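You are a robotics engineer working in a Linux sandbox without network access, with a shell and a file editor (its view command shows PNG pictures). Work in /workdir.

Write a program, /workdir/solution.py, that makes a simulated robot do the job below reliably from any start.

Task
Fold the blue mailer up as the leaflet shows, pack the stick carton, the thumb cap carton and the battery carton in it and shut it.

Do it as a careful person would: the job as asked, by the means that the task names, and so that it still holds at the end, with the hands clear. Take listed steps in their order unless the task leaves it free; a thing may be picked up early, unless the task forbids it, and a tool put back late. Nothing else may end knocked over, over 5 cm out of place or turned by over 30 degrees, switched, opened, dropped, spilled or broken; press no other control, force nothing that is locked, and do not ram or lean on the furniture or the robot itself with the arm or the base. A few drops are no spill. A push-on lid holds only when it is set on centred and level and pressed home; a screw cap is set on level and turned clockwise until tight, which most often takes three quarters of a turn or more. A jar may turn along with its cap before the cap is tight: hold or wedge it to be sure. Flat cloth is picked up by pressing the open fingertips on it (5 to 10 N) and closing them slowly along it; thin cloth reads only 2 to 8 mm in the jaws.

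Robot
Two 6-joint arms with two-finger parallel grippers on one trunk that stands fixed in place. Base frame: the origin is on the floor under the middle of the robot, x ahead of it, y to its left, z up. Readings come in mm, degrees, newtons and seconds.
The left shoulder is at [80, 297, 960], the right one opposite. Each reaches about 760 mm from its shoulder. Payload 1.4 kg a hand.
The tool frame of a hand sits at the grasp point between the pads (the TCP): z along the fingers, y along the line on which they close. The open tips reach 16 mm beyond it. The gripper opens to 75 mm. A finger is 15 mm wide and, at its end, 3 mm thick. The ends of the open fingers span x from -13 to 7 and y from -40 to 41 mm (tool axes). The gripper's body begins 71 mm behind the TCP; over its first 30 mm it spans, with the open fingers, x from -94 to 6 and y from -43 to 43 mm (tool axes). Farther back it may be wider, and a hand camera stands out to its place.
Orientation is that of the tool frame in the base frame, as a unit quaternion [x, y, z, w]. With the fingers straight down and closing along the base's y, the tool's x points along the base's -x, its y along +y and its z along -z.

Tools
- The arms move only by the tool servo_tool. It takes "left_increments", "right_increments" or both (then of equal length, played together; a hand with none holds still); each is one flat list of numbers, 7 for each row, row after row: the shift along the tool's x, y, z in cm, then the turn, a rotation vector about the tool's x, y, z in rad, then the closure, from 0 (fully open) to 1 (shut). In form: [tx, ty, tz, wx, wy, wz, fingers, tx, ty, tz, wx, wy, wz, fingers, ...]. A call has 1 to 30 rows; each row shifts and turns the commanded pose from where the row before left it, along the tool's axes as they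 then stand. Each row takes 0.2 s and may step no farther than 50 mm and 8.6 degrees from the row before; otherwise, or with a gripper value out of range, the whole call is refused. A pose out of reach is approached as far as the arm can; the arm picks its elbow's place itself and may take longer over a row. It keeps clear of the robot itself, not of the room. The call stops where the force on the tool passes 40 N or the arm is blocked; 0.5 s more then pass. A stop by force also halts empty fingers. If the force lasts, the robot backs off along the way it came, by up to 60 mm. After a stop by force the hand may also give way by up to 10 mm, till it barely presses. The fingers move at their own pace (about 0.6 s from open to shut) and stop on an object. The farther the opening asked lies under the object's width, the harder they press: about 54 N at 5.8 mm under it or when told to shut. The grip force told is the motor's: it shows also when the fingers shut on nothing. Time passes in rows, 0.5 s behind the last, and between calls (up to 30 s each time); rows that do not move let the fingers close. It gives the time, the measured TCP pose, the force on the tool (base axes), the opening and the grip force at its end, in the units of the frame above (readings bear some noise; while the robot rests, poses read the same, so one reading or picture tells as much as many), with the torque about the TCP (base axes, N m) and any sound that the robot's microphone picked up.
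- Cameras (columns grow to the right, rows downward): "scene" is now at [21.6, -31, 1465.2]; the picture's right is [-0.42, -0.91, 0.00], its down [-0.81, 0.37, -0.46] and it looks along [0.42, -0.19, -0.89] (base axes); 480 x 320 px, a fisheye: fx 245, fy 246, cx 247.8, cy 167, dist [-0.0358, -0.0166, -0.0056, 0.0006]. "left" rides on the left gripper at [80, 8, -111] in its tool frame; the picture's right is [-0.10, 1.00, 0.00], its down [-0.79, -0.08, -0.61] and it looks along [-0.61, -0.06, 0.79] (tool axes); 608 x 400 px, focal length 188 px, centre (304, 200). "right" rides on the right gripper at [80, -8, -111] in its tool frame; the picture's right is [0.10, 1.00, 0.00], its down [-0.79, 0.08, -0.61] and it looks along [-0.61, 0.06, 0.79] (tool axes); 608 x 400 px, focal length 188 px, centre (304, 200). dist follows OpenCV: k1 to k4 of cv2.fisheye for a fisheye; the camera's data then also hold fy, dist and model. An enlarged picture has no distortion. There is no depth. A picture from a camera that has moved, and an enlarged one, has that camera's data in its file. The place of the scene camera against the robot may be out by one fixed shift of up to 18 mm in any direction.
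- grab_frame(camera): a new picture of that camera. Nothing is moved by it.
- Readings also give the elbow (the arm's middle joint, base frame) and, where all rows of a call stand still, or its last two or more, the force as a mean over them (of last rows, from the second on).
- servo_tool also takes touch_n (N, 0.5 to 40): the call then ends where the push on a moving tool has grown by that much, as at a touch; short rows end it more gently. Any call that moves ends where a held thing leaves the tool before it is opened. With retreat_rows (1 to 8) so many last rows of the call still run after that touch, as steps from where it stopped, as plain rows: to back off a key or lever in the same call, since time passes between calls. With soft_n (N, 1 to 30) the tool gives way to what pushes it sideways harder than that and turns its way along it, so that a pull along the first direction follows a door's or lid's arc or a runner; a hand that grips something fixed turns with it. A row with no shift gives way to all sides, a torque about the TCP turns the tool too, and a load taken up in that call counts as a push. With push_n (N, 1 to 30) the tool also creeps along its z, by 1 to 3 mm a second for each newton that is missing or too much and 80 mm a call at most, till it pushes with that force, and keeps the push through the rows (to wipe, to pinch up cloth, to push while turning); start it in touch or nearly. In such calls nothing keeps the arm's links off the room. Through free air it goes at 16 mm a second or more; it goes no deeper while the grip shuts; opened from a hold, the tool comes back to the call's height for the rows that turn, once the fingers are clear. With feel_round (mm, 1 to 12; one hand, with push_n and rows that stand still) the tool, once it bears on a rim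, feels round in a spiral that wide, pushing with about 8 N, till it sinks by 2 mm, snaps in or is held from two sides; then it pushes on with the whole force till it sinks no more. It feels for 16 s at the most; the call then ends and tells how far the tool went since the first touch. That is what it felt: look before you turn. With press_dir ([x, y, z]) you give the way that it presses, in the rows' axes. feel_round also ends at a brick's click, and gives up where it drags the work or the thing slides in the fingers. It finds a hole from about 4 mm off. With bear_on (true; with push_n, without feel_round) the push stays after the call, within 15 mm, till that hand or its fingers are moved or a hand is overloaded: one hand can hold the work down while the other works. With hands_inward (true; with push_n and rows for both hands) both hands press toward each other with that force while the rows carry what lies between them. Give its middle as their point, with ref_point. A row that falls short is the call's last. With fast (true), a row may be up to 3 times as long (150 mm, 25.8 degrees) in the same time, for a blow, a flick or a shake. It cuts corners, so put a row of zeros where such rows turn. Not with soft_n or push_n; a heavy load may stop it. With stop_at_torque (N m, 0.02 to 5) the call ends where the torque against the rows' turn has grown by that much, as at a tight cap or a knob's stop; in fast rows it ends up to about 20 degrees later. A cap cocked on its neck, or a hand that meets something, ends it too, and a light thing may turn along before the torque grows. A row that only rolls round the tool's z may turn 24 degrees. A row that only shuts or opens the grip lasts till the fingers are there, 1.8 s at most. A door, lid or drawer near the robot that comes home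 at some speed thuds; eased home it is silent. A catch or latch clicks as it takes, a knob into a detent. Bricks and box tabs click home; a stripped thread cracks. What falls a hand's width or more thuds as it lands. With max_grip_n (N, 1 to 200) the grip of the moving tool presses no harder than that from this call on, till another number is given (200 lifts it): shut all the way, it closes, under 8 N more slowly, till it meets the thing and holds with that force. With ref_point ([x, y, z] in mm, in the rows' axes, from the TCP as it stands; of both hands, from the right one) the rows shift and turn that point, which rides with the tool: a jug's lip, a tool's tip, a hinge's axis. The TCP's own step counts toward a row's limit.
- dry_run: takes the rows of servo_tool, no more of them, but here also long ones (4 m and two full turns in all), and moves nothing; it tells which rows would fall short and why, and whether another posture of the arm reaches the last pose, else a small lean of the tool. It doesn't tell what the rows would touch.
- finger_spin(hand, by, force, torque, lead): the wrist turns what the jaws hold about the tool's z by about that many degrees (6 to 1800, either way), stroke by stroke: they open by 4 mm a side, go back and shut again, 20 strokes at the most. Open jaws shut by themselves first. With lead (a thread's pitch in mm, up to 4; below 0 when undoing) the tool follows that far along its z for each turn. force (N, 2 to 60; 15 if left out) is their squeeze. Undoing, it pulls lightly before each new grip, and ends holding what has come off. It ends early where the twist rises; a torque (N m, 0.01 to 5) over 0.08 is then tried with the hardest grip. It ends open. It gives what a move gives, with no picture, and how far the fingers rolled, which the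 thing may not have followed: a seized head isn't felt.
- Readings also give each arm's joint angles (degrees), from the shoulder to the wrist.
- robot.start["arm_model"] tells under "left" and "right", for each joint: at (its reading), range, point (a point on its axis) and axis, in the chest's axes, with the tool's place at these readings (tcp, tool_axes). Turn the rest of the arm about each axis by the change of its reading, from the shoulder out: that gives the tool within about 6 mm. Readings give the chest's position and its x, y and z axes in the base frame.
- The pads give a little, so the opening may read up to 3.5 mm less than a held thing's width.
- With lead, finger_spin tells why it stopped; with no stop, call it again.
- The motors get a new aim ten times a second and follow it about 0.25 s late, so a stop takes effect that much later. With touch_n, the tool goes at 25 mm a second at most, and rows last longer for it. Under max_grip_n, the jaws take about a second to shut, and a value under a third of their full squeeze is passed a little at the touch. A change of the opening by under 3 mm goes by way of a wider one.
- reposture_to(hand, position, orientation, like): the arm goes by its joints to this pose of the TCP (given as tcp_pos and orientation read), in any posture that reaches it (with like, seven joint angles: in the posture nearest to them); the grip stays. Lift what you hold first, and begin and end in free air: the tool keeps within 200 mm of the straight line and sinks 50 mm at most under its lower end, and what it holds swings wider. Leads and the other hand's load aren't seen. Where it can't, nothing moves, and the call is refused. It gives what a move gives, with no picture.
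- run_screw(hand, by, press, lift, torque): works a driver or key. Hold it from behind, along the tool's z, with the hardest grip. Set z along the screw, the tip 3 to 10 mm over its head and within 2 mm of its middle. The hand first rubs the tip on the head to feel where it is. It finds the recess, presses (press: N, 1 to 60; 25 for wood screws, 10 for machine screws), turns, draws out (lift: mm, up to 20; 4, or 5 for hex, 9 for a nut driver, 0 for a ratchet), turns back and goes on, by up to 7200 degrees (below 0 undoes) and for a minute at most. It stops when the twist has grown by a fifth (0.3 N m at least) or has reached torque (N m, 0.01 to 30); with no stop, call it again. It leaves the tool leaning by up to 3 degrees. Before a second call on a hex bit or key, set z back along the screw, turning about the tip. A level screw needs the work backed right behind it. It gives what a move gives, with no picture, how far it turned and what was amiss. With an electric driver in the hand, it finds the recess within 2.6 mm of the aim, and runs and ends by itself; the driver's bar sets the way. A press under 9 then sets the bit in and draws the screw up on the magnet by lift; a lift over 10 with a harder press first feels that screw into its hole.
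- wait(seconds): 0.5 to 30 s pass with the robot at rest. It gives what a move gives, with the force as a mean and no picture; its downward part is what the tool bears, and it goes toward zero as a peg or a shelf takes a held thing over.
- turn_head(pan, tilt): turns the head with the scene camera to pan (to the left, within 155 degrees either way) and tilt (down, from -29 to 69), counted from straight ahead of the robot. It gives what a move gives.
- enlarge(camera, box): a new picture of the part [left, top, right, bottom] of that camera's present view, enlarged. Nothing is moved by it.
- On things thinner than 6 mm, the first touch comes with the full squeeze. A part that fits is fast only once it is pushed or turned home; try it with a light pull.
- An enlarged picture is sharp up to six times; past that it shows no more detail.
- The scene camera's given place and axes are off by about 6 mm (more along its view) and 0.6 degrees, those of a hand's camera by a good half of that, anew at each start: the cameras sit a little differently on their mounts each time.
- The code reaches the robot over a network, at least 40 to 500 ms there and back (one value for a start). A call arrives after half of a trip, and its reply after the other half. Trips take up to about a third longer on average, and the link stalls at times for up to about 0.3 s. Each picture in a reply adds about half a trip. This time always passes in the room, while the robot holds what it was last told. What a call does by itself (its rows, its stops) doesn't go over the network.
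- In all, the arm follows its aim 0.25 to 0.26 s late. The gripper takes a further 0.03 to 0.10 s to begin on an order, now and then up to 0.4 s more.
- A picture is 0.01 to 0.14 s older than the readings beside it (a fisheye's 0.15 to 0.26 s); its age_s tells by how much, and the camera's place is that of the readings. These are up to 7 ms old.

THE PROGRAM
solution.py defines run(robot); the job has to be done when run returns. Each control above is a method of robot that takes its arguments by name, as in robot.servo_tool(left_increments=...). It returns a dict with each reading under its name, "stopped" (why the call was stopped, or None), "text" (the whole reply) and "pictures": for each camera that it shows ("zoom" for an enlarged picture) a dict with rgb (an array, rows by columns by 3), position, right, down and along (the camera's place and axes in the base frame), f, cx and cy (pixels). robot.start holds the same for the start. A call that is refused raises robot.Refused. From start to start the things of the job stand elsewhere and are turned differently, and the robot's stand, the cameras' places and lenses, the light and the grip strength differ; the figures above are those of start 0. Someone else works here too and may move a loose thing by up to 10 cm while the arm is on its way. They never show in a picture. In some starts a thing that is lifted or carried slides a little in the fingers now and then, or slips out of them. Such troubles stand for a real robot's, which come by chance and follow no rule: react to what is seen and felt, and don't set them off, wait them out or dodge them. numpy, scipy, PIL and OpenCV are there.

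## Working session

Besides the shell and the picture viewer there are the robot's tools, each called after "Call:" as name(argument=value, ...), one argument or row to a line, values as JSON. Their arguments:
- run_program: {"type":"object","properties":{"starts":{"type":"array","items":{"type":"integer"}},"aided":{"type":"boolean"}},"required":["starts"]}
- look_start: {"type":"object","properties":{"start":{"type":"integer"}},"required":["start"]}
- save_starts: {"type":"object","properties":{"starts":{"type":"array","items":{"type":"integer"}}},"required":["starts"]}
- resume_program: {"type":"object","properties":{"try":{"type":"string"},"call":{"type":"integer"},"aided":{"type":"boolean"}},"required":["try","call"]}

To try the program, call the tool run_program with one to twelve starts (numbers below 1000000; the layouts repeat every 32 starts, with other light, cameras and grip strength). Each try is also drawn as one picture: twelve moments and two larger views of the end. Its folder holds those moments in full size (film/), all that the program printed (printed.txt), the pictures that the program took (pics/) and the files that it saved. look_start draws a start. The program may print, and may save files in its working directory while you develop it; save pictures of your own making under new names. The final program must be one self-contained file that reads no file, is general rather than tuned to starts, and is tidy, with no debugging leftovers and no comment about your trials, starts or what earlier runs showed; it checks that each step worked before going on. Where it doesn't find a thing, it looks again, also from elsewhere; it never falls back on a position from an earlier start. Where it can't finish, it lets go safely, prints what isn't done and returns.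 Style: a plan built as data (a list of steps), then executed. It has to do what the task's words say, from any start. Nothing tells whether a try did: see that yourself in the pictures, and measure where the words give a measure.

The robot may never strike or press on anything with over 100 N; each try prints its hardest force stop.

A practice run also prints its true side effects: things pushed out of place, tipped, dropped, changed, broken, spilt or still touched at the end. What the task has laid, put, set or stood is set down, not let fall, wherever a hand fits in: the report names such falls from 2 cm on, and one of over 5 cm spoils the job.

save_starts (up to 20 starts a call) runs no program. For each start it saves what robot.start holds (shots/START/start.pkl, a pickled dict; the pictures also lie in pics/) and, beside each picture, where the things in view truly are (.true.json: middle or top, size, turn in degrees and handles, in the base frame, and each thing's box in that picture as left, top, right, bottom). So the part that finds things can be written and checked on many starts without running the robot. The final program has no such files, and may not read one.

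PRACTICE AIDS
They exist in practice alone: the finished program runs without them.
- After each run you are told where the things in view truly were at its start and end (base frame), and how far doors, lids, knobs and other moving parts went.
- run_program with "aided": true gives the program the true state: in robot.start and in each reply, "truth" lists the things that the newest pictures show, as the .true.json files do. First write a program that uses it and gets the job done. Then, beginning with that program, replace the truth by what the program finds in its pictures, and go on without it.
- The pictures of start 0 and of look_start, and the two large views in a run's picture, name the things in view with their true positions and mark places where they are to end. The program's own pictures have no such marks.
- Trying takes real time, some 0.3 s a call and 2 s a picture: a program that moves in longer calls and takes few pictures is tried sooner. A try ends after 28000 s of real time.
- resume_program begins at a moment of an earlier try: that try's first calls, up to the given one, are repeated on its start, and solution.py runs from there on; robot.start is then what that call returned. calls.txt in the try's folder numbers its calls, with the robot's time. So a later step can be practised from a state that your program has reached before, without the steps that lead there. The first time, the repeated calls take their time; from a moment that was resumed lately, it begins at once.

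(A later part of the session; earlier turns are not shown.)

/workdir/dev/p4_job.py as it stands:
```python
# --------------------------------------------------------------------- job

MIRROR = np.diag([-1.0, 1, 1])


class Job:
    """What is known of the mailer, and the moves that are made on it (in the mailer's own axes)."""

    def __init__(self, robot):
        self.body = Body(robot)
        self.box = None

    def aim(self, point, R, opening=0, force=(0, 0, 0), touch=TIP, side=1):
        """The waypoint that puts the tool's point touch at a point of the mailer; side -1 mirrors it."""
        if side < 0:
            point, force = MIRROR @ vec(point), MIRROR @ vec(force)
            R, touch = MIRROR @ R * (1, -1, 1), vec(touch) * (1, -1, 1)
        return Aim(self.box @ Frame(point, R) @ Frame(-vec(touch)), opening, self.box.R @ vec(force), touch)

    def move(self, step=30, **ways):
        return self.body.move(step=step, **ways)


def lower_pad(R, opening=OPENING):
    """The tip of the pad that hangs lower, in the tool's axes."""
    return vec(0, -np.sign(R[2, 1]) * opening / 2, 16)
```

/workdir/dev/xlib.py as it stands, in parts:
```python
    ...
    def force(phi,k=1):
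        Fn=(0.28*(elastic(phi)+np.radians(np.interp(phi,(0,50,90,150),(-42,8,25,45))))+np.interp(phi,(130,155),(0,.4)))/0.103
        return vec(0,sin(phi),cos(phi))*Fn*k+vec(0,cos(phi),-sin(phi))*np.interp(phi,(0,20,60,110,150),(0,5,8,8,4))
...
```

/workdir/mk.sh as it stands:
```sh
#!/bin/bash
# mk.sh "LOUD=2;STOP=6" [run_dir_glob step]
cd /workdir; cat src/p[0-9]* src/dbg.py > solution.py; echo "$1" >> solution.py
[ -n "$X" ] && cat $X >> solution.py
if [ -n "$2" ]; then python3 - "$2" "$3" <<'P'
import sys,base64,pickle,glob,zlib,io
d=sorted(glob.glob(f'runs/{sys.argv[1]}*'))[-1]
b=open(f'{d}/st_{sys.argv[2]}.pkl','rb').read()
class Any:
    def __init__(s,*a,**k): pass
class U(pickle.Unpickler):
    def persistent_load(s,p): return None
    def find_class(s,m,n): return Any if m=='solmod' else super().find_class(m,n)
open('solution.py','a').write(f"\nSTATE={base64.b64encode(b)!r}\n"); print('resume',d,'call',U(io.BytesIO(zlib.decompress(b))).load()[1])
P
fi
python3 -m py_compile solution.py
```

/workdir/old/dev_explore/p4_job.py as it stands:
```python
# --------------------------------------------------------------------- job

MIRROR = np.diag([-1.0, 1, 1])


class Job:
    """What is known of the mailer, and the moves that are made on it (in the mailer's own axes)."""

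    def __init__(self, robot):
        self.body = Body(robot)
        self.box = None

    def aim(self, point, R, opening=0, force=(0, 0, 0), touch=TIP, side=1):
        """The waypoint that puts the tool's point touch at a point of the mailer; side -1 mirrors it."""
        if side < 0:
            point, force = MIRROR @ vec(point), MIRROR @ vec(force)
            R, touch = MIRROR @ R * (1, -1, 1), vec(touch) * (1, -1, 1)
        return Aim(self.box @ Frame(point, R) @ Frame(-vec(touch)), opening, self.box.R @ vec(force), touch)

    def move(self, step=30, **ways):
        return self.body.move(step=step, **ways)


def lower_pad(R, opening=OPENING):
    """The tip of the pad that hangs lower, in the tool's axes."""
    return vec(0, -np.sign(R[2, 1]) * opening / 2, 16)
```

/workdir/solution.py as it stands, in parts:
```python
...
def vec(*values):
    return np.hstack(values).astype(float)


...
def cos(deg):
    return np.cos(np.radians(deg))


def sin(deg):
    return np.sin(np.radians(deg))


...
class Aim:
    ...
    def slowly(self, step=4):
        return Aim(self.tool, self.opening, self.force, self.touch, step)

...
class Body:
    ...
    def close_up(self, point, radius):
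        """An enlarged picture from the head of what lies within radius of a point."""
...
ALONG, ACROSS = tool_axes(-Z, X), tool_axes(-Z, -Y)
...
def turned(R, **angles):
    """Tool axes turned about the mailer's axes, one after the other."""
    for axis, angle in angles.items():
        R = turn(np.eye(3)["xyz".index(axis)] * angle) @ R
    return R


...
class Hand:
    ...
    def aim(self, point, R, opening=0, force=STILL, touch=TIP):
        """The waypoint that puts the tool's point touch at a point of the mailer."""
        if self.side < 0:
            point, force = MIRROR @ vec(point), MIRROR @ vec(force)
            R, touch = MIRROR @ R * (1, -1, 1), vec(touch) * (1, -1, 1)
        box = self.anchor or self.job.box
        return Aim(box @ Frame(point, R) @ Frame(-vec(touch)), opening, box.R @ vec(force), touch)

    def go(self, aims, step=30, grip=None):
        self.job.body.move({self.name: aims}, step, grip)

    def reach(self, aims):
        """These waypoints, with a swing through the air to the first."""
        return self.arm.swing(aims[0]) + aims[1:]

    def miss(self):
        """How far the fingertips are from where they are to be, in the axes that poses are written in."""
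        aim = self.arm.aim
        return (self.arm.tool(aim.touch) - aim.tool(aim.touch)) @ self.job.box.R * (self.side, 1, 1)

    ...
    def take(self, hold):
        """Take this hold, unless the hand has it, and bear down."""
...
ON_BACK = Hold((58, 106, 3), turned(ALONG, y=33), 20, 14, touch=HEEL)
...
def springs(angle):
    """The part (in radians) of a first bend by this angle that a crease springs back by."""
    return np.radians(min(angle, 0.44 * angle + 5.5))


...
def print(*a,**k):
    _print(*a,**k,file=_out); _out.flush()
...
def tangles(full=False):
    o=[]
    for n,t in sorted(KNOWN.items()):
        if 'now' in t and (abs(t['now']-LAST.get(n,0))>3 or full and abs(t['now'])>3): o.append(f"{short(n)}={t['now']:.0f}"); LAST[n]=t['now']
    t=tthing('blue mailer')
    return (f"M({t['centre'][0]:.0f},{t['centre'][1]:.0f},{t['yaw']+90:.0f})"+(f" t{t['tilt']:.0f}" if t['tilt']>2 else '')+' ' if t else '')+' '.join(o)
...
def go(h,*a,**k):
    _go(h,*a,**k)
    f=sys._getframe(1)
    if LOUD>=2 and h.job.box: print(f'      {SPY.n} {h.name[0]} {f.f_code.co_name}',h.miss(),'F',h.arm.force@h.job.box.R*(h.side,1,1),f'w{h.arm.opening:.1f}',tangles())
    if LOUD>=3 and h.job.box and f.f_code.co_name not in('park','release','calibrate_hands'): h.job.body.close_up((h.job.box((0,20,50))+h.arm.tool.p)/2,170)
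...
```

```bash
cd /workdir; for d in runs/079_*; do echo $d; grep -vE "calibrate_hands|park|pick_up" $d/log.txt | tail -25 | cut -c1-170; done
```

```text
runs/079_start11
0 find the blank c6 12s  M(407,59,7) 
1 calibrate the hands c27 88s  M(407,59,7) 
      39 r carry_aside [-0. -2. -3.] F [-1.  0. -0.] w35.7 M(407,59,7) 
      40 r carry_aside [-2. -2.  0.] F [-1. -1.  4.] w35.7 M(407,59,7) 
      41 r carry_aside [-1. -1. -2.] F [-0. -1. -1.] w49.8 M(407,59,7) 
      46 r carry_aside [ 2. -2. -3.] F [ 0. -2.  1.] w35.7 M(407,59,7) 
      47 r carry_aside [ 2. -2. -1.] F [ 0. -2.  4.] w35.7 M(407,59,7) 
      48 r carry_aside [ 2. -1. -1.] F [ 0.  2. -2.] w49.8 M(407,59,7) 
2 clear the cartons away c55 176s  M(407,59,7) 
3 lay the blank square c65 238s  M(377,52,2) 
4 calibrate the hands at the c98 398s  M(377,52,2) 
      99 l lift_front [ 1. -2. -1.] F [-0. -1.  2.] w74.9 M(377,52,2) 
      100 l land [ 1. -3. -0.] F [ 1. -2.  8.] w74.9 M(377,52,2) 
      101 l land [-0. -2. -0.] F [-0. -2.  7.] w74.9 M(377,52,2) 
      102 l lift_front [-1. -2. -0.] F [-1.  0.  6.] w64.6 M(377,52,2) 
      103 l lift_front [  0.   4. -10.] F [ 1. -3.  8.] w32.7 M(376,52,2) 
      104 l lift_front [ 1. -9. -0.] F [ 1. -1.  9.] w74.9 M(376,52,2) 
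      105 l lift_front [ 1. -2. -0.] F [ 1. -3. 10.] w43.3 M(373,52,2) 
      106 l lift_front [  3.   1. -18.] F [-1. -4.  5.] w0.0 M(370,53,2) 
      107 l lift_front [  4. -18.  -0.] F [ 2. -2. 13.] w74.1 M(370,53,2) 
      108 l lift_front [-1. -1.  0.] F [-0.  1. -2.] w74.5 M(372,52,2) 
    look 110 e(1,-0,0) FW=-8/0 mis0
  ! check 110 M(372,52,2) 
5 lift the front wall c110 483s its check failed M(372,52,2) 
runs/079_start14
0 find the blank c6 12s  M(451,189,-33) 
1 calibrate the hands c27 93s  M(451,189,-33) 
  ! failed 36 the thumb cap carton is not where it was ['clear_cartons:1180', '<genexpr>:1180', 'carry_aside:1121'] M(451,189,-33) 
      37 r back_off [-1. -2. -3.] F [ 1.  0. -2.] w75.0 M(451,189,-33) 
   >> 39 left hand out of reach, approached as far as the arm can: row 9 (row 9: joint 4 at its end (1 is at the shoulder); short
2 clear the cartons away c39 136s the thumb cap carton is not where it was M(451,189,-33) 
runs/079_start21
0 find the blank c6 11s  M(283,149,2) 
1 calibrate the hands c22 67s  M(283,149,2) 
      34 r carry_aside [ 1. -3.  1.] F [ 2. -4.  0.] w35.6 M(283,149,2) 
      35 r carry_aside [ 1. -4. -4.] F [-0. -1.  0.] w35.6 M(283,149,2) 
      36 r carry_aside [ 3. -3. -7.] F [-0. -2. -1.] w49.7 M(283,149,2) 
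      41 r carry_aside [ 0. -2. -1.] F [ 0.  1. -0.] w35.6 M(283,149,2) 
      42 r carry_aside [ 0. -3. -4.] F [1. 2. 2.] w35.6 M(283,149,2) 
      43 r carry_aside [-1.  1. -5.] F [ 0. -1. -2.] w49.7 M(283,149,2) 
2 clear the cartons away c50 158s  M(283,149,2) 
3 lay the blank square c60 231s  M(365,56,0) 
4 calibrate the hands at the c93 388s  M(365,56,0) 
      94 l lift_front [-1. -3.  1.] F [0. 1. 2.] w74.9 M(365,56,0) 
      95 l land [ 2. -4.  0.] F [0. 0. 6.] w74.9 M(365,56,0) 
      96 l land [ 0. -3.  0.] F [0. 1. 8.] w74.9 M(365,56,0) 
      97 l lift_front [-1. -4.  0.] F [-2.  1.  6.] w61.9 M(363,57,1) 
      98 l lift_front [  2.   0. -11.] F [-1. -4.  4.] w27.3 M(362,57,1) 
      99 l lift_front [  2. -12.  -0.] F [ 1. -2. 10.] w74.4 M(362,57,0) 
      100 l lift_front [ 3. -4. -0.] F [ 1. -3. 11.] w41.9 M(360,57,1) 
      101 l lift_front [  9.  -2. -19.] F [-0. -4.  4.] w0.0 M(357,58,1) 
      102 l lift_front [  9. -20.  -0.] F [ 4. -3. 17.] w74.4 M(358,58,1) 
      103 l lift_front [-1. -3. -1.] F [-0.  0. -2.] w74.9 M(360,57,1) 
    look 105 e(2,-0,-0) FW=4/0 mis0
  ! check 105 M(360,57,1) 
5 lift the front wall c105 470s its check failed M(360,57,1) 
runs/079_start4
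0 find the blank c6 10s  M(454,231,14) 
1 calibrate the hands c27 85s  M(454,231,14) 
      39 r carry_aside [-2. -4. -3.] F [-0.  4. -1.] w35.6 M(454,231,14) 
      40 r carry_aside [-2. -2. -1.] F [0. 3. 3.] w35.6 M(454,231,14) 
      41 r carry_aside [-1. -1. -2.] F [ 0. -3. -1.] w49.5 M(454,231,14) 
      49 r draw_near [-4. -0.  2.] F [ 1. -4.  0.] w0.0 M(454,231,14) 
      51 r draw_near [ 1. -2. -1.] F [-0. -1. -1.] w0.0 M(454,231,14) 
      59 r draw_near [-2. -1.  1.] F [ 1. -1.  1.] w0.0 M(454,231,14) 
      61 r draw_near [ 0. -3. -1.] F [ 0.  0. -2.] w0.0 M(454,231,14) 
      73 r carry_aside [-2. -3. -4.] F [-1.  3. -2.] w38.9 M(454,231,14) 
      74 r carry_aside [-3. -3. -1.] F [-0. -0.  0.] w38.9 M(454,231,14) 
      75 r carry_aside [-2. -1. -3.] F [-0.  0. -2.] w54.1 M(454,231,14) 
      83 r draw_near [-4. -3. -1.] F [ 2. -5.  0.] w0.0 M(454,231,14) 
      85 r draw_near [ 1. -3. -4.] F [ 1. -0. -3.] w0.0 M(454,231,14) 
      97 r carry_aside [-3. -6. -8.] F [ 0. -1.  0.] w35.6 M(454,231,14) 
      98 r carry_aside [-1. -4. -1.] F [0. 0. 3.] w35.6 M(454,231,14) 
      99 r carry_aside [ 1. -4. -6.] F [ 0.  3. -2.] w50.5 M(454,231,14) 
  ! failed 99 there is no room for the cartons ['clear_cartons:1184'] M(454,231,14) 
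      100 r back_off [ 1.  2. 12.] F [ 1. -2. -2.] w64.4 M(454,231,14) 
   >> 102 left hand out of reach, approached as far as the arm can: row 9 (row 9: joint 4 at its end (1 is at the shoulder); short
2 clear the cartons away c102 345s there is no room for the cartons M(454,231,14) 
```

```bash
cd /workdir; mkdir -p x; cat > x/a.py <<'E'
def FW(): return KNOWN['blue mailer front wall']['now']
def EXTRA(job):
    hand=job.left; job.right.take(ON_BACK); job.body.close_up(job.box((0,-40,0)),200)
    for ly,tilt,F,top in ((0,6,4,12),(28,6,4,12),(0,6,2,12),(0,6,7,12),(28,12,4,12),(28,6,7,12),(0,15,4,12),(28,6,2.5,12),(0,6,4,45)):
        def S(a,F=0,N=0,dy=0,dz=0):
            R=turned(ALONG,y=ly,x=tilt); u=vec(0,-cos(a),sin(a)); n=vec(0,sin(a),cos(a))
            return hand.aim(vec(35,-51.5,1.5)+70.8*u-1.5*n+vec(0,dy,dz),R,75,-F*u-N*Z+n*(4*springs(a)),(7*(ly>0),37.5,16))
        hand.go(hand.reach([S(0,dy=-7,dz=30),S(0,dy=-7,dz=10)])+[S(0,dy=-7,dz=-1.5).slowly(),S(0,0,2,-7),S(0,1,1.5).slowly(),S(0,F+1,1.5),S(0,F+1,1.5)])
        m0=hand.miss(); f0=hand.arm.force@job.box.R
        hand.go([S(0,F)]+[S(a,F).slowly(3) for a in range(2,top+1,2)]); fw=FW(); m1=hand.miss()
        hand.go([S(top,0),S(top,0,0,-15,10),S(0,dy=-15,dz=30)])
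        print('TRY',ly,tilt,F,'miss',m0,'F',f0,'FW',round(fw,1),m1,'rest',round(FW(),1),tangles())
E
X=x/a.py ./mk.sh "LOUD=0" 079_start11 5; cp solution.py /tmp/s11.py
```

```text
resume runs/079_start11 call 98
```

```bash
cd /workdir && ls && wc -l src/* && cat x/a.py && cat mk.sh
```

```text
__pycache__
cal.pkl
dev
dryb.pkl
f.png
fake.py
last.sh
lay.txt
m.png
mk.sh
mont.py
old
pics
rect.png
rect_raw.png
runs
shots
solution.py
src
start0
x
zs.sh
   97 src/dbg.py
  153 src/p0_geom.py
  203 src/p1_arm.py
  352 src/p2_vision.py
   44 src/p3_calib.py
  194 src/p4_job.py
  273 src/p5_flat.py
  346 src/p6_fold.py
   82 src/p7_plan.py
 1744 total
def FW(): return KNOWN['blue mailer front wall']['now']
def EXTRA(job):
    hand=job.left; job.right.take(ON_BACK); job.body.close_up(job.box((0,-40,0)),200)
    for ly,tilt,F,top in ((0,6,4,12),(28,6,4,12),(0,6,2,12),(0,6,7,12),(28,12,4,12),(28,6,7,12),(0,15,4,12),(28,6,2.5,12),(0,6,4,45)):
        def S(a,F=0,N=0,dy=0,dz=0):
            R=turned(ALONG,y=ly,x=tilt); u=vec(0,-cos(a),sin(a)); n=vec(0,sin(a),cos(a))
            return hand.aim(vec(35,-51.5,1.5)+70.8*u-1.5*n+vec(0,dy,dz),R,75,-F*u-N*Z+n*(4*springs(a)),(7*(ly>0),37.5,16))
        hand.go(hand.reach([S(0,dy=-7,dz=30),S(0,dy=-7,dz=10)])+[S(0,dy=-7,dz=-1.5).slowly(),S(0,0,2,-7),S(0,1,1.5).slowly(),S(0,F+1,1.5),S(0,F+1,1.5)])
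        m0=hand.miss(); f0=hand.arm.force@job.box.R
        hand.go([S(0,F)]+[S(a,F).slowly(3) for a in range(2,top+1,2)]); fw=FW(); m1=hand.miss()
        hand.go([S(top,0),S(top,0,0,-15,10),S(0,dy=-15,dz=30)])
        print('TRY',ly,tilt,F,'miss',m0,'F',f0,'FW',round(fw,1),m1,'rest',round(FW(),1),tangles())
#!/bin/bash
# mk.sh "LOUD=2;STOP=6" [run_dir_glob step]
cd /workdir; cat src/p[0-9]* src/dbg.py > solution.py; echo "$1" >> solution.py
[ -n "$X" ] && cat $X >> solution.py
if [ -n "$2" ]; then python3 - "$2" "$3" <<'P'
import sys,base64,pickle,glob,zlib,io
d=sorted(glob.glob(f'runs/{sys.argv[1]}*'))[-1]
b=open(f'{d}/st_{sys.argv[2]}.pkl','rb').read()
class Any:
    def __init__(s,*a,**k): pass
class U(pickle.Unpickler):
    def persistent_load(s,p): return None
    def find_class(s,m,n): return Any if m=='solmod' else super().find_class(m,n)
open('solution.py','a').write(f"\nSTATE={base64.b64encode(b)!r}\n"); print('resume',d,'call',U(io.BytesIO(zlib.decompress(b))).load()[1])
P
fi
python3 -m py_compile solution.py
```

```bash
cd /workdir && cat src/p0_geom.py src/p1_arm.py
```

```text
import itertools
import re

import cv2
import numpy as np
from scipy.optimize import least_squares
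from scipy.spatial.transform import Rotation

HANDS = {"left": 1, "right": -1}
X, Y, Z = np.eye(3)


class Failed(Exception):
    """A step that could not be done."""


# ---------------------------------------------------------------- geometry

def vec(*values):
    return np.hstack(values).astype(float)


def unit(v):
    v = np.asarray(v, float)
    return v / np.linalg.norm(v)


def turn(rotvec):
    """Rotation matrix of a rotation vector in degrees."""
    return cv2.Rodrigues(np.radians(np.asarray(rotvec, float)))[0]


def turn_of(R):
    """Rotation vector, in degrees, of a rotation matrix."""
    return np.degrees(Rotation.from_matrix(R).as_rotvec())


def cos(deg):
    return np.cos(np.radians(deg))


def sin(deg):
    return np.sin(np.radians(deg))


def heading(v):
    return np.degrees(np.arctan2(v[1], v[0]))


def wrap(deg, period=360):
    return (deg + period / 2) % period - period / 2


def lean(azimuth, tilt):
    """The downward direction, leant by tilt so that it points toward azimuth."""
    return vec(sin(tilt) * cos(azimuth), sin(tilt) * sin(azimuth), -cos(tilt))


def tool_axes(z, x):
    """Tool axes with the fingers along z and the camera's side toward x."""
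    z = unit(z)
    y = unit(np.cross(z, x))
    return np.column_stack([np.cross(y, z), y, z])


class Frame:
    """A rigid placement: origin p and axes R."""

    def __init__(self, p=(0, 0, 0), R=np.eye(3)):
        self.p, self.R = np.array(p, float), np.array(R, float)

    def __call__(self, points):
        return np.asarray(points, float) @ self.R.T + self.p

    def __matmul__(self, other):
        return Frame(self(other.p), self.R @ other.R)

    def inverse(self):
        return Frame(-self.R.T @ self.p, self.R.T)

    def toward(self, other, share):
        return Frame(self.p + share * (other.p - self.p), self.R @ turn(share * turn_of(self.R.T @ other.R)))


def level_frame(x, y, z, yaw):
    return Frame((x, y, z), turn(Z * yaw))


# -------------------------------------------------------------- kinematics

WRIST_TO_TCP = vec(44, 0, 166.3)
TIP = vec(0, 0, 16)
OPENING = 75.0


def shoulder(hand):
    return vec(60, 300 * HANDS[hand], 960)


def chain(hand, q):
    """Tool frame, joint points and joint axes at the angles q."""
    s = HANDS[hand]
    links = (((0, 0, 0), -s * Z, 0), ((20, 0, 0), Y, 0), ((0, 0, 264), Y, 0),
             ((-60, 0, 245), Y, 0), ((0, 0, 74), -s * X, 90), ((0, 0, 0), -s * Z, 0))
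    p, R, points, axes = shoulder(hand), np.eye(3), [], []
    for angle, (link, axis, zero) in zip(q, links):
        p = p + R @ link
        points.append(p)
        axes.append(R @ axis)
        R = R @ turn(axis * (angle - zero))
    return Frame(p + R @ WRIST_TO_TCP, R), np.array(points), np.array(axes)


def solve_joints(hand, tool):
    """Joint angles for a tool frame, and how far (degrees) they stay from their limits."""
    s = HANDS[hand]
    wrist = tool(-WRIST_TO_TCP) - shoulder(hand)
    yaw = heading(wrist)
    M = turn(-Z * yaw) @ tool.R
    pitch = wrap(np.degrees(np.arctan2(M[0, 2], M[2, 2])) - 120) + 120
    side = -np.degrees(np.arcsin(np.clip(M[1, 2], -1, 1)))
    roll = np.degrees(np.arctan2(M[1, 0], M[1, 1]))
    r, z = np.hypot(*wrist[:2]) - 20 - 74 * sin(pitch), wrist[2] - 74 * cos(pitch)
    upper, fore, span = 264.0, 252.24, np.hypot(r, z)
    bend = np.arccos(np.clip((span ** 2 - upper ** 2 - fore ** 2) / (2 * upper * fore), -1, 1))
    lift = np.degrees(np.arctan2(r, z) - np.arctan2(fore * np.sin(bend), upper + fore * np.cos(bend)))
    elbow = np.degrees(bend) + 13.76
    q = vec(-s * yaw, lift, elbow, pitch - lift - elbow, 90 - s * side, -s * roll)
    margin = min(88 - abs(q[3]), 88 - abs(side), 118 - abs(roll), 175 - elbow, (upper + fore - span) / 2)
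    return q, margin


HAND_POINTS = np.array([(0, 0, 10), (88, 0, -124), (-70, 0, -85), (-44, 0, -130), (-20, 45, -65), (-20, -45, -65),
                        -WRIST_TO_TCP])
HAND_RADII = vec(0, 3, 24, 15, 0, 0, 15)


def chest_clearance(tool):
    """How far (mm) the hand stays from the robot's chest."""
    points = tool(HAND_POINTS)
    return (np.hypot(np.maximum(points[:, 0] - 135, 0), np.maximum(points[:, 2] - 875, 0)) - 42 - HAND_RADII).min()


def joint_torques(points, axes, at, force):
    return np.cross(axes, at - points) @ force / 1000


def gravity_torques(tool, points, axes):
    masses = ((1.5, points[1:3].mean(0), 2), (1.0, points[2:4].mean(0), 3), (0.45, points[3], 3),
              (0.4, points[4], 4), (0.7, tool((-40, 0, -95)), 6))
    return sum(joint_torques(points, axes, at, -9.81 * kg * Z) * (np.arange(6) < n) for kg, at, n in masses)


# -------------------------------------------------------------------- arms

STIFFNESS = np.radians([80, 80, 80, 15, 10, 10])
TRAIL = vec(0.22, 0.75, 0.45, 0.33, 0.45, 0.38)
SAG = vec(0, 0.1, 0.1, 0.45, 0.15, 0)


class Aim:
    """A waypoint: a tool frame, the opening and the force that the fingertips are to give."""

    def __init__(self, tool, opening=0.0, force=(0, 0, 0), touch=TIP, step=None):
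        self.tool, self.opening, self.force = tool, float(opening), np.array(force, float)
        self.touch, self.step = np.array(touch, float), step

    def slowly(self, step=4):
        return Aim(self.tool, self.opening, self.force, self.touch, step)

    def toward(self, other, share):
        return Aim(self.tool.toward(other.tool, share), self.opening + share * (other.opening - self.opening),
                   self.force + share * (other.force - self.force), self.touch + share * (other.touch - self.touch))

    def shifted(self, shift, force=(0, 0, 0)):
        return Aim(Frame(self.tool.p + shift, self.tool.R), self.opening, force, self.touch)

    def opened(self, opening):
        return Aim(self.tool, opening, self.force, self.touch)


class Arm:
    """One arm: what it reads, what it was told, and how both differ from where it truly is."""

    def __init__(self, hand, reply):
        self.hand = hand
        self.errors, self.sightings = np.zeros(18), []
        self.read(reply)
        self.settle()

    def read(self, reply):
        self.reading = Frame(reply[self.hand + "_tcp_pos"],
                             Rotation.from_quat(reply[self.hand + "_orientation"]).as_matrix())
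        self.opening = reply[self.hand + "_grip_width"]
        self.force = vec(reply[self.hand + "_wrist_force"])

    def settle(self):
        """Take the measured pose as the commanded one, as the robot does after a stop."""
        self.command = self.reading
        self.aim = Aim(self.tool, getattr(self, "aim", self).opening)
        self.joints = solve_joints(self.hand, self.reading)[0]
        self.slack = np.zeros(6)

    def base_error(self, errors):
        pivot = shoulder(self.hand)
        return Frame(pivot + errors[:3], turn(errors[3:6])) @ Frame(-pivot)

    def true_tool(self, reading, errors):
        q = solve_joints(self.hand, reading)[0]
        q = q + errors[6:12] + SAG * gravity_torques(*chain(self.hand, q))
        return self.base_error(errors) @ chain(self.hand, q)[0]

    def mount_error(self, errors):
        return Frame(errors[12:15], turn(errors[15:18]))

    @property
    def tool(self):
        return self.true_tool(self.reading, self.errors)

    def camera_error(self):
        return self.tool @ self.mount_error(self.errors) @ self.reading.inverse()

    def joints_for(self, tool):
        q, margin = solve_joints(self.hand, self.base_error(self.errors).inverse() @ tool)
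        return q - self.errors[6:12] - SAG * gravity_torques(*chain(self.hand, q)), margin

    def margin(self, aims):
        room = []
        for aim in aims:
            q, margin = self.joints_for(aim.tool)
            tool = chain(self.hand, q)[0]
            room.append(min(solve_joints(self.hand, tool)[1], chest_clearance(tool)) if margin > 0 else margin)
        return min(room)

    def swing(self, aim):
        """Waypoints to an aim along a straight line of the joints."""
        start, end = (solve_joints(self.hand, a.tool)[0] for a in (self.aim, aim))
        count = int(np.abs(end - start).max() / 6) + 1
        return [Aim(chain(self.hand, start + (end - start) * i / count)[0], aim.opening, step=45)
                for i in range(1, count)] + [aim]

    def path(self, aims, usual):
        """The waypoints filled in so that no step is longer than step mm or 6 degrees."""
        filled, last = [], self.aim
        for aim in aims:
            step = aim.step or usual
            length = max(np.linalg.norm(aim.tool.p - last.tool.p) / step,
                         np.linalg.norm(turn_of(last.tool.R.T @ aim.tool.R)) / (step / 5.5 if step > 33 else min(6, step / 3)),
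                         np.linalg.norm(aim.force - last.force) / 5)
            count = max(1, int(np.ceil(length - 1e-6)))
            filled += [last.toward(aim, (i + 1) / count) for i in range(count)]
            last = aim
        return filled

    def rows_to(self, aim):
        """Servo rows to one waypoint, leading the joints by their friction and by the wanted force."""
        q = self.joints_for(aim.tool)[0]
        tool, points, axes = chain(self.hand, q)
        self.slack = np.clip(self.slack + 2 * (q - self.joints), -TRAIL, TRAIL)
        lead = joint_torques(points, axes, tool(aim.touch), aim.force) / STIFFNESS
        goal = chain(self.hand, q + self.slack + lead)[0]
        size = max(np.linalg.norm(goal.p - self.command.p) / 48,
                   np.linalg.norm(turn_of(self.command.R.T @ goal.R)) / 8.4)
        count, start, rows = max(1, int(np.ceil(size))), self.command, []
        for i in range(count):
            following = start.toward(goal, (i + 1) / count)
            step = self.command.inverse() @ following
            rows.append([*step.p / 10, *np.radians(turn_of(step.R)), np.clip(1 - aim.opening / OPENING, 0, 1)])
            self.command = following
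        self.aim, self.joints = aim, q
        return rows


class Body:
    """The robot with both arms and its cameras."""

    def __init__(self, robot):
        self.robot = robot
        self.arms = {hand: Arm(hand, robot.start) for hand in HANDS}
        self.head_error = Frame()
        self.gains = {camera: np.ones(3) for camera in ("scene", *HANDS)}
        self.reply, self.wide, self.clicks = robot.start, None, 0

    def note(self, reply):
        self.reply = reply
        self.clicks += "heard: click" in reply["text"]
        for arm in self.arms.values():
            arm.read(reply)

    def wait(self, seconds):
        self.note(self.robot.wait(seconds=seconds))

    def move(self, ways, step=30, grip=None):
        """Play lists of waypoints together, one list for each hand named."""
        paths = {hand: self.arms[hand].path(aims, step) for hand, aims in ways.items()}
        for _ in range(6):
            aims = {hand: arm.aim for hand, arm in self.arms.items()}
            reached = self.play(paths, grip)
            if reached is None:
                return
            for arm in self.arms.values():
                arm.settle()
            if "left the tool" not in (self.reply["stopped"] or ""):
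                break
            paths = {hand: paths[hand][reached:] or paths[hand][-1:] if hand in paths else [aims[hand]]
                     for hand in HANDS}
        raise Failed(self.reply["stopped"] or "a pose was out of reach")

    def play(self, paths, grip):
        """Send the rows of these paths; the number of the waypoint at which the robot stopped, if it did."""
        rows, owners = {hand: [] for hand in paths}, []
        for i in range(max(map(len, paths.values()))):
            for hand, path in paths.items():
                rows[hand] += self.arms[hand].rows_to(path[min(i, len(path) - 1)])
            owners += [i] * (max(map(len, rows.values())) - len(owners))
            for played in rows.values():
                played += [[0] * 6 + played[-1][6:]] * (len(owners) - len(played))
        for first in range(0, len(owners), 30):
            self.note(self.robot.servo_tool(**({"max_grip_n": grip} if grip else {}), **{
                hand + "_increments": [float(v) for row in played[first:first + 30] for v in row]
                for hand, played in rows.items()}))
            if self.reply["stopped"] or "out of reach" in self.reply["text"]:
                row = re.search(r"row (\d+)", self.reply["stopped"] or self.reply["text"])
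                return owners[min(first + int(row[1]) - 1, len(owners) - 1)] if row else 0
        return None

    def picture(self, camera):
        error = self.head_error if camera == "scene" else self.arms[camera].camera_error()
        return View(self.robot.grab_frame(camera=camera)["pictures"][camera], error, self.gains[camera])

    def balanced_picture(self, camera):
        """A picture of the blank, after which this camera's colours are balanced."""
        view = self.picture(camera)
        gain = view.card_gain()
        self.gains[camera] = self.gains[camera] * gain
        view.balance(gain)
        return view

    def face(self, pan, tilt):
        self.note(self.robot.turn_head(pan=pan, tilt=tilt))
        self.wide = self.balanced_picture("scene")

    def close_up(self, point, radius):
        """An enlarged picture from the head of what lies within radius of a point."""
        middle = self.wide.project(point)
        half = self.wide.f * radius / np.linalg.norm(point - self.wide.frame.p)
        height, width = self.wide.rgb.shape[:2]
        box = np.clip(vec(middle - half, middle + half), 0, (width, height) * 2)
        data = self.robot.enlarge(camera="scene", box=[int(v) for v in box])["pictures"]["zoom"]
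        return View(data, self.head_error, self.gains["scene"])

    def correct_head(self, change):
        self.head_error = change @ self.head_error
        self.wide.frame = change @ self.wide.frame
```

```bash
cd /workdir && cat src/p4_job.py
```

```text
# ------------------------------------------------------- hands at the work

ALONG, ACROSS = tool_axes(-Z, X), tool_axes(-Z, -Y)
HEEL = vec(7, 0, 16)
STILL = np.zeros(3)
FULL_GRIP = 200


def turned(R, **angles):
    """Tool axes turned about the mailer's axes, one after the other."""
    for axis, angle in angles.items():
        R = turn(np.eye(3)["xyz".index(axis)] * angle) @ R
    return R


class Hold:
    """A way of holding the mailer down: a pinch on a panel this thick or, with no thickness, a press."""

    def __init__(self, point, R, force, opening, thickness=0, touch=TIP, way=((0, 0, 100), (0, 0, 12))):
        self.point, self.R, self.force, self.touch = vec(point), R, force, vec(touch)
        self.opening, self.thickness, self.way = opening, thickness, [vec(shift) for shift in way]


class Hand:
    """One hand at work on the mailer. Poses are written for the right hand and mirrored for the left."""

    def __init__(self, job, name):
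        self.job, self.name, self.side = job, name, SIDES[name]
        self.arm, self.hold, self.anchor = job.body.arms[name], None, None

    @property
    def other(self):
        return self.job.left if self.side > 0 else self.job.right

    def aim(self, point, R, opening=0, force=STILL, touch=TIP):
        """The waypoint that puts the tool's point touch at a point of the mailer."""
        if self.side < 0:
            point, force = MIRROR @ vec(point), MIRROR @ vec(force)
            R, touch = MIRROR @ R * (1, -1, 1), vec(touch) * (1, -1, 1)
        box = self.anchor or self.job.box
        return Aim(box @ Frame(point, R) @ Frame(-vec(touch)), opening, box.R @ vec(force), touch)

    def go(self, aims, step=30, grip=None):
        self.job.body.move({self.name: aims}, step, grip)

    def reach(self, aims):
        """These waypoints, with a swing through the air to the first."""
        return self.arm.swing(aims[0]) + aims[1:]

    def miss(self):
        """How far the fingertips are from where they are to be, in the axes that poses are written in."""
        aim = self.arm.aim
        return (self.arm.tool(aim.touch) - aim.tool(aim.touch)) @ self.job.box.R * (self.side, 1, 1)

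    def land(self, aim):
        """Set the fingertips down at an aim, and again with a correction while they miss it."""
        correction = STILL
        for _ in range(4):
            light = aim.shifted(correction)
            self.go([self.arm.aim.shifted(STILL), light.shifted(Z * 10), light.shifted(Z * -1.5).slowly(),
                     light.shifted(STILL, aim.force)])
            miss = (self.arm.tool(aim.touch) - aim.tool(aim.touch)) * (1, 1, 0)
            if np.abs(miss @ self.job.box.R / (4, 2, 1)).max() < 1:
                return
            correction = correction - 0.8 * miss

    def parking(self):
        return self.arm.swing(Aim(Frame((270, -400 * self.side, 970), tool_axes(-Z, -X))))

    def park(self):
        self.release()
        self.go(self.parking())

    def holding(self, force=0, shift=STILL, opening=None, roll=0):
        hold = self.hold
        if opening is None:
            opening = 0 if hold.thickness else hold.opening
        return self.aim(hold.point + shift, turned(hold.R, y=roll), opening, -force * Z, hold.touch)

    def pinches(self, thickness=BOARD):
        return thickness - 2.2 < self.arm.opening < thickness + 2.5

    def begin(self, hold):
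        self.hold, self.anchor = hold, self.job.box

    def take(self, hold):
        """Take this hold, unless the hand has it, and bear down."""
        if self.hold is not hold:
            self.release()
            self.begin(hold)
            way = self.reach([self.holding(0, shift, hold.opening) for shift in hold.way])
            if hold.thickness:
                way += [self.holding(opening=hold.opening).slowly(10)]
                way += [self.holding(opening=width) for width in (25, 12, 0, 0, 0)]
            else:
                way += [self.holding(2).slowly(), self.holding(5)]
            self.go(way, grip=FULL_GRIP)
        self.bear_down()

    def bear_down(self):
        if self.hold.thickness and not self.pinches(self.hold.thickness):
            self.release()
            raise Failed("the fingers have not got the card")
        self.go([self.holding(self.hold.force)])
        if not self.hold.thickness and self.miss()[2] < -9:
            self.release()
            raise Failed("the fingertips have slid off the card")

    def release(self):
        if self.hold:
            opening = self.hold.thickness + 22 if self.hold.thickness else None
            way = [self.holding()] * 2 + [self.holding(opening=opening)] * 3 * bool(opening)
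            way += [self.holding(0, shift, opening) for shift in self.hold.way[::-1]]
            self.hold = self.anchor = None
            self.go(way, grip=FULL_GRIP)

    def follow(self, box):
        """Tie the hold to where the mailer is seen, keeping the spot of the panel that the fingers are on."""
        self.anchor = box
        aim = self.holding()
        offset = (self.arm.tool(aim.touch) - aim.tool(aim.touch)) * (1, 1, 0)
        if self.hold.thickness:
            offset -= aim.tool.R[:, 1] * (offset @ aim.tool.R[:, 1])
        self.anchor = Frame(box.p + offset, box.R)

    def back_off(self):
        """After a step that went wrong: open a little, draw back along the fingers and rise."""
        self.hold = self.anchor = None
        self.arm.settle()
        tool = self.arm.aim.tool
        here = Aim(tool, min(OPENING, self.arm.opening + 14))
        back = here.shifted(-50 * tool.R[:, 2])
        self.go([here] * 3 + [back.slowly(12), back.shifted(Z * 70)], grip=FULL_GRIP)


class Job:
    """The robot and what it knows of the table, the mailer and the cartons."""

    def __init__(self, robot):
        self.body = Body(robot)
        self.right, self.left = Hand(self, "right"), Hand(self, "left")
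        self.hands = (self.right, self.left)
        self.table, self.box, self.home = Table(USUAL_TABLE), None, STILL
        self.angles = dict.fromkeys(PANELS, 0.0)
        self.cartons = [Carton("stick carton", "orange", (62, 36, 17)),
                        Carton("thumb cap carton", "green", (52, 40, 16)),
                        Carton("battery carton", "white", (56, 36, 16))]
        self.packed, self.work_area = [], None

    def together(self, way, step=30):
        self.body.move({hand.name: way(hand) for hand in self.hands}, step)

    def station(self, x, y, from_front, from_right):
        """A place for the mailer: this far from the robot, or as much farther as the table's edges ask for."""
        return level_frame(max(x + self.home[0], self.table.front + from_front),
                           max(y + self.home[1], self.table.right + from_right), self.table.height, -90)

    def is_at(self, station, reach, angle):
        return (np.linalg.norm(self.box.p - station.p) < reach
                and abs(turn_of(self.box.R @ station.R.T)[2]) < angle)

    def look_at_blank(self):
        """Find the flat blank. Its known size and its lying level correct the head's camera."""
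        for attempt in range(3):
            if attempt or self.box is None:
                self.box = self.table.find_blank(self.body.picture("scene"))
            if self.box is not None:
                seen, _, count = fit_flat(self.body.close_up(self.box((0, 60, 0)), 290), self.box)
                if count > 250:
                    self.box = level_frame(*seen.p[:2], self.table.height, heading(seen.R[:, 0]))
                    self.body.correct_head(self.box @ seen.inverse())
                    return
        raise Failed("the flat blank is not in sight")

    def look(self, doubts=()):
        """See where the mailer stands and how the panels named in doubts, each with its range, are folded."""
        view = self.body.close_up(self.box((0, 40, 40)), 250)
        self.box, self.angles, misfit = fit_mailer(view, self.box, self.angles, dict(doubts))
        for hand in self.hands:
            if hand.hold:
                hand.follow(self.box)
        return misfit

    def look_for(self, carton):
        """Find a carton on the table."""
        near = self.table.find_carton(self.body.picture("scene"), carton)
        carton.frame = None if near is None else carton.fit(self.body.close_up(near, 130), near)
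        if carton.frame is None:
            raise Failed(f"the {carton.name} is not in sight")


USUAL_TABLE = 740.0
```

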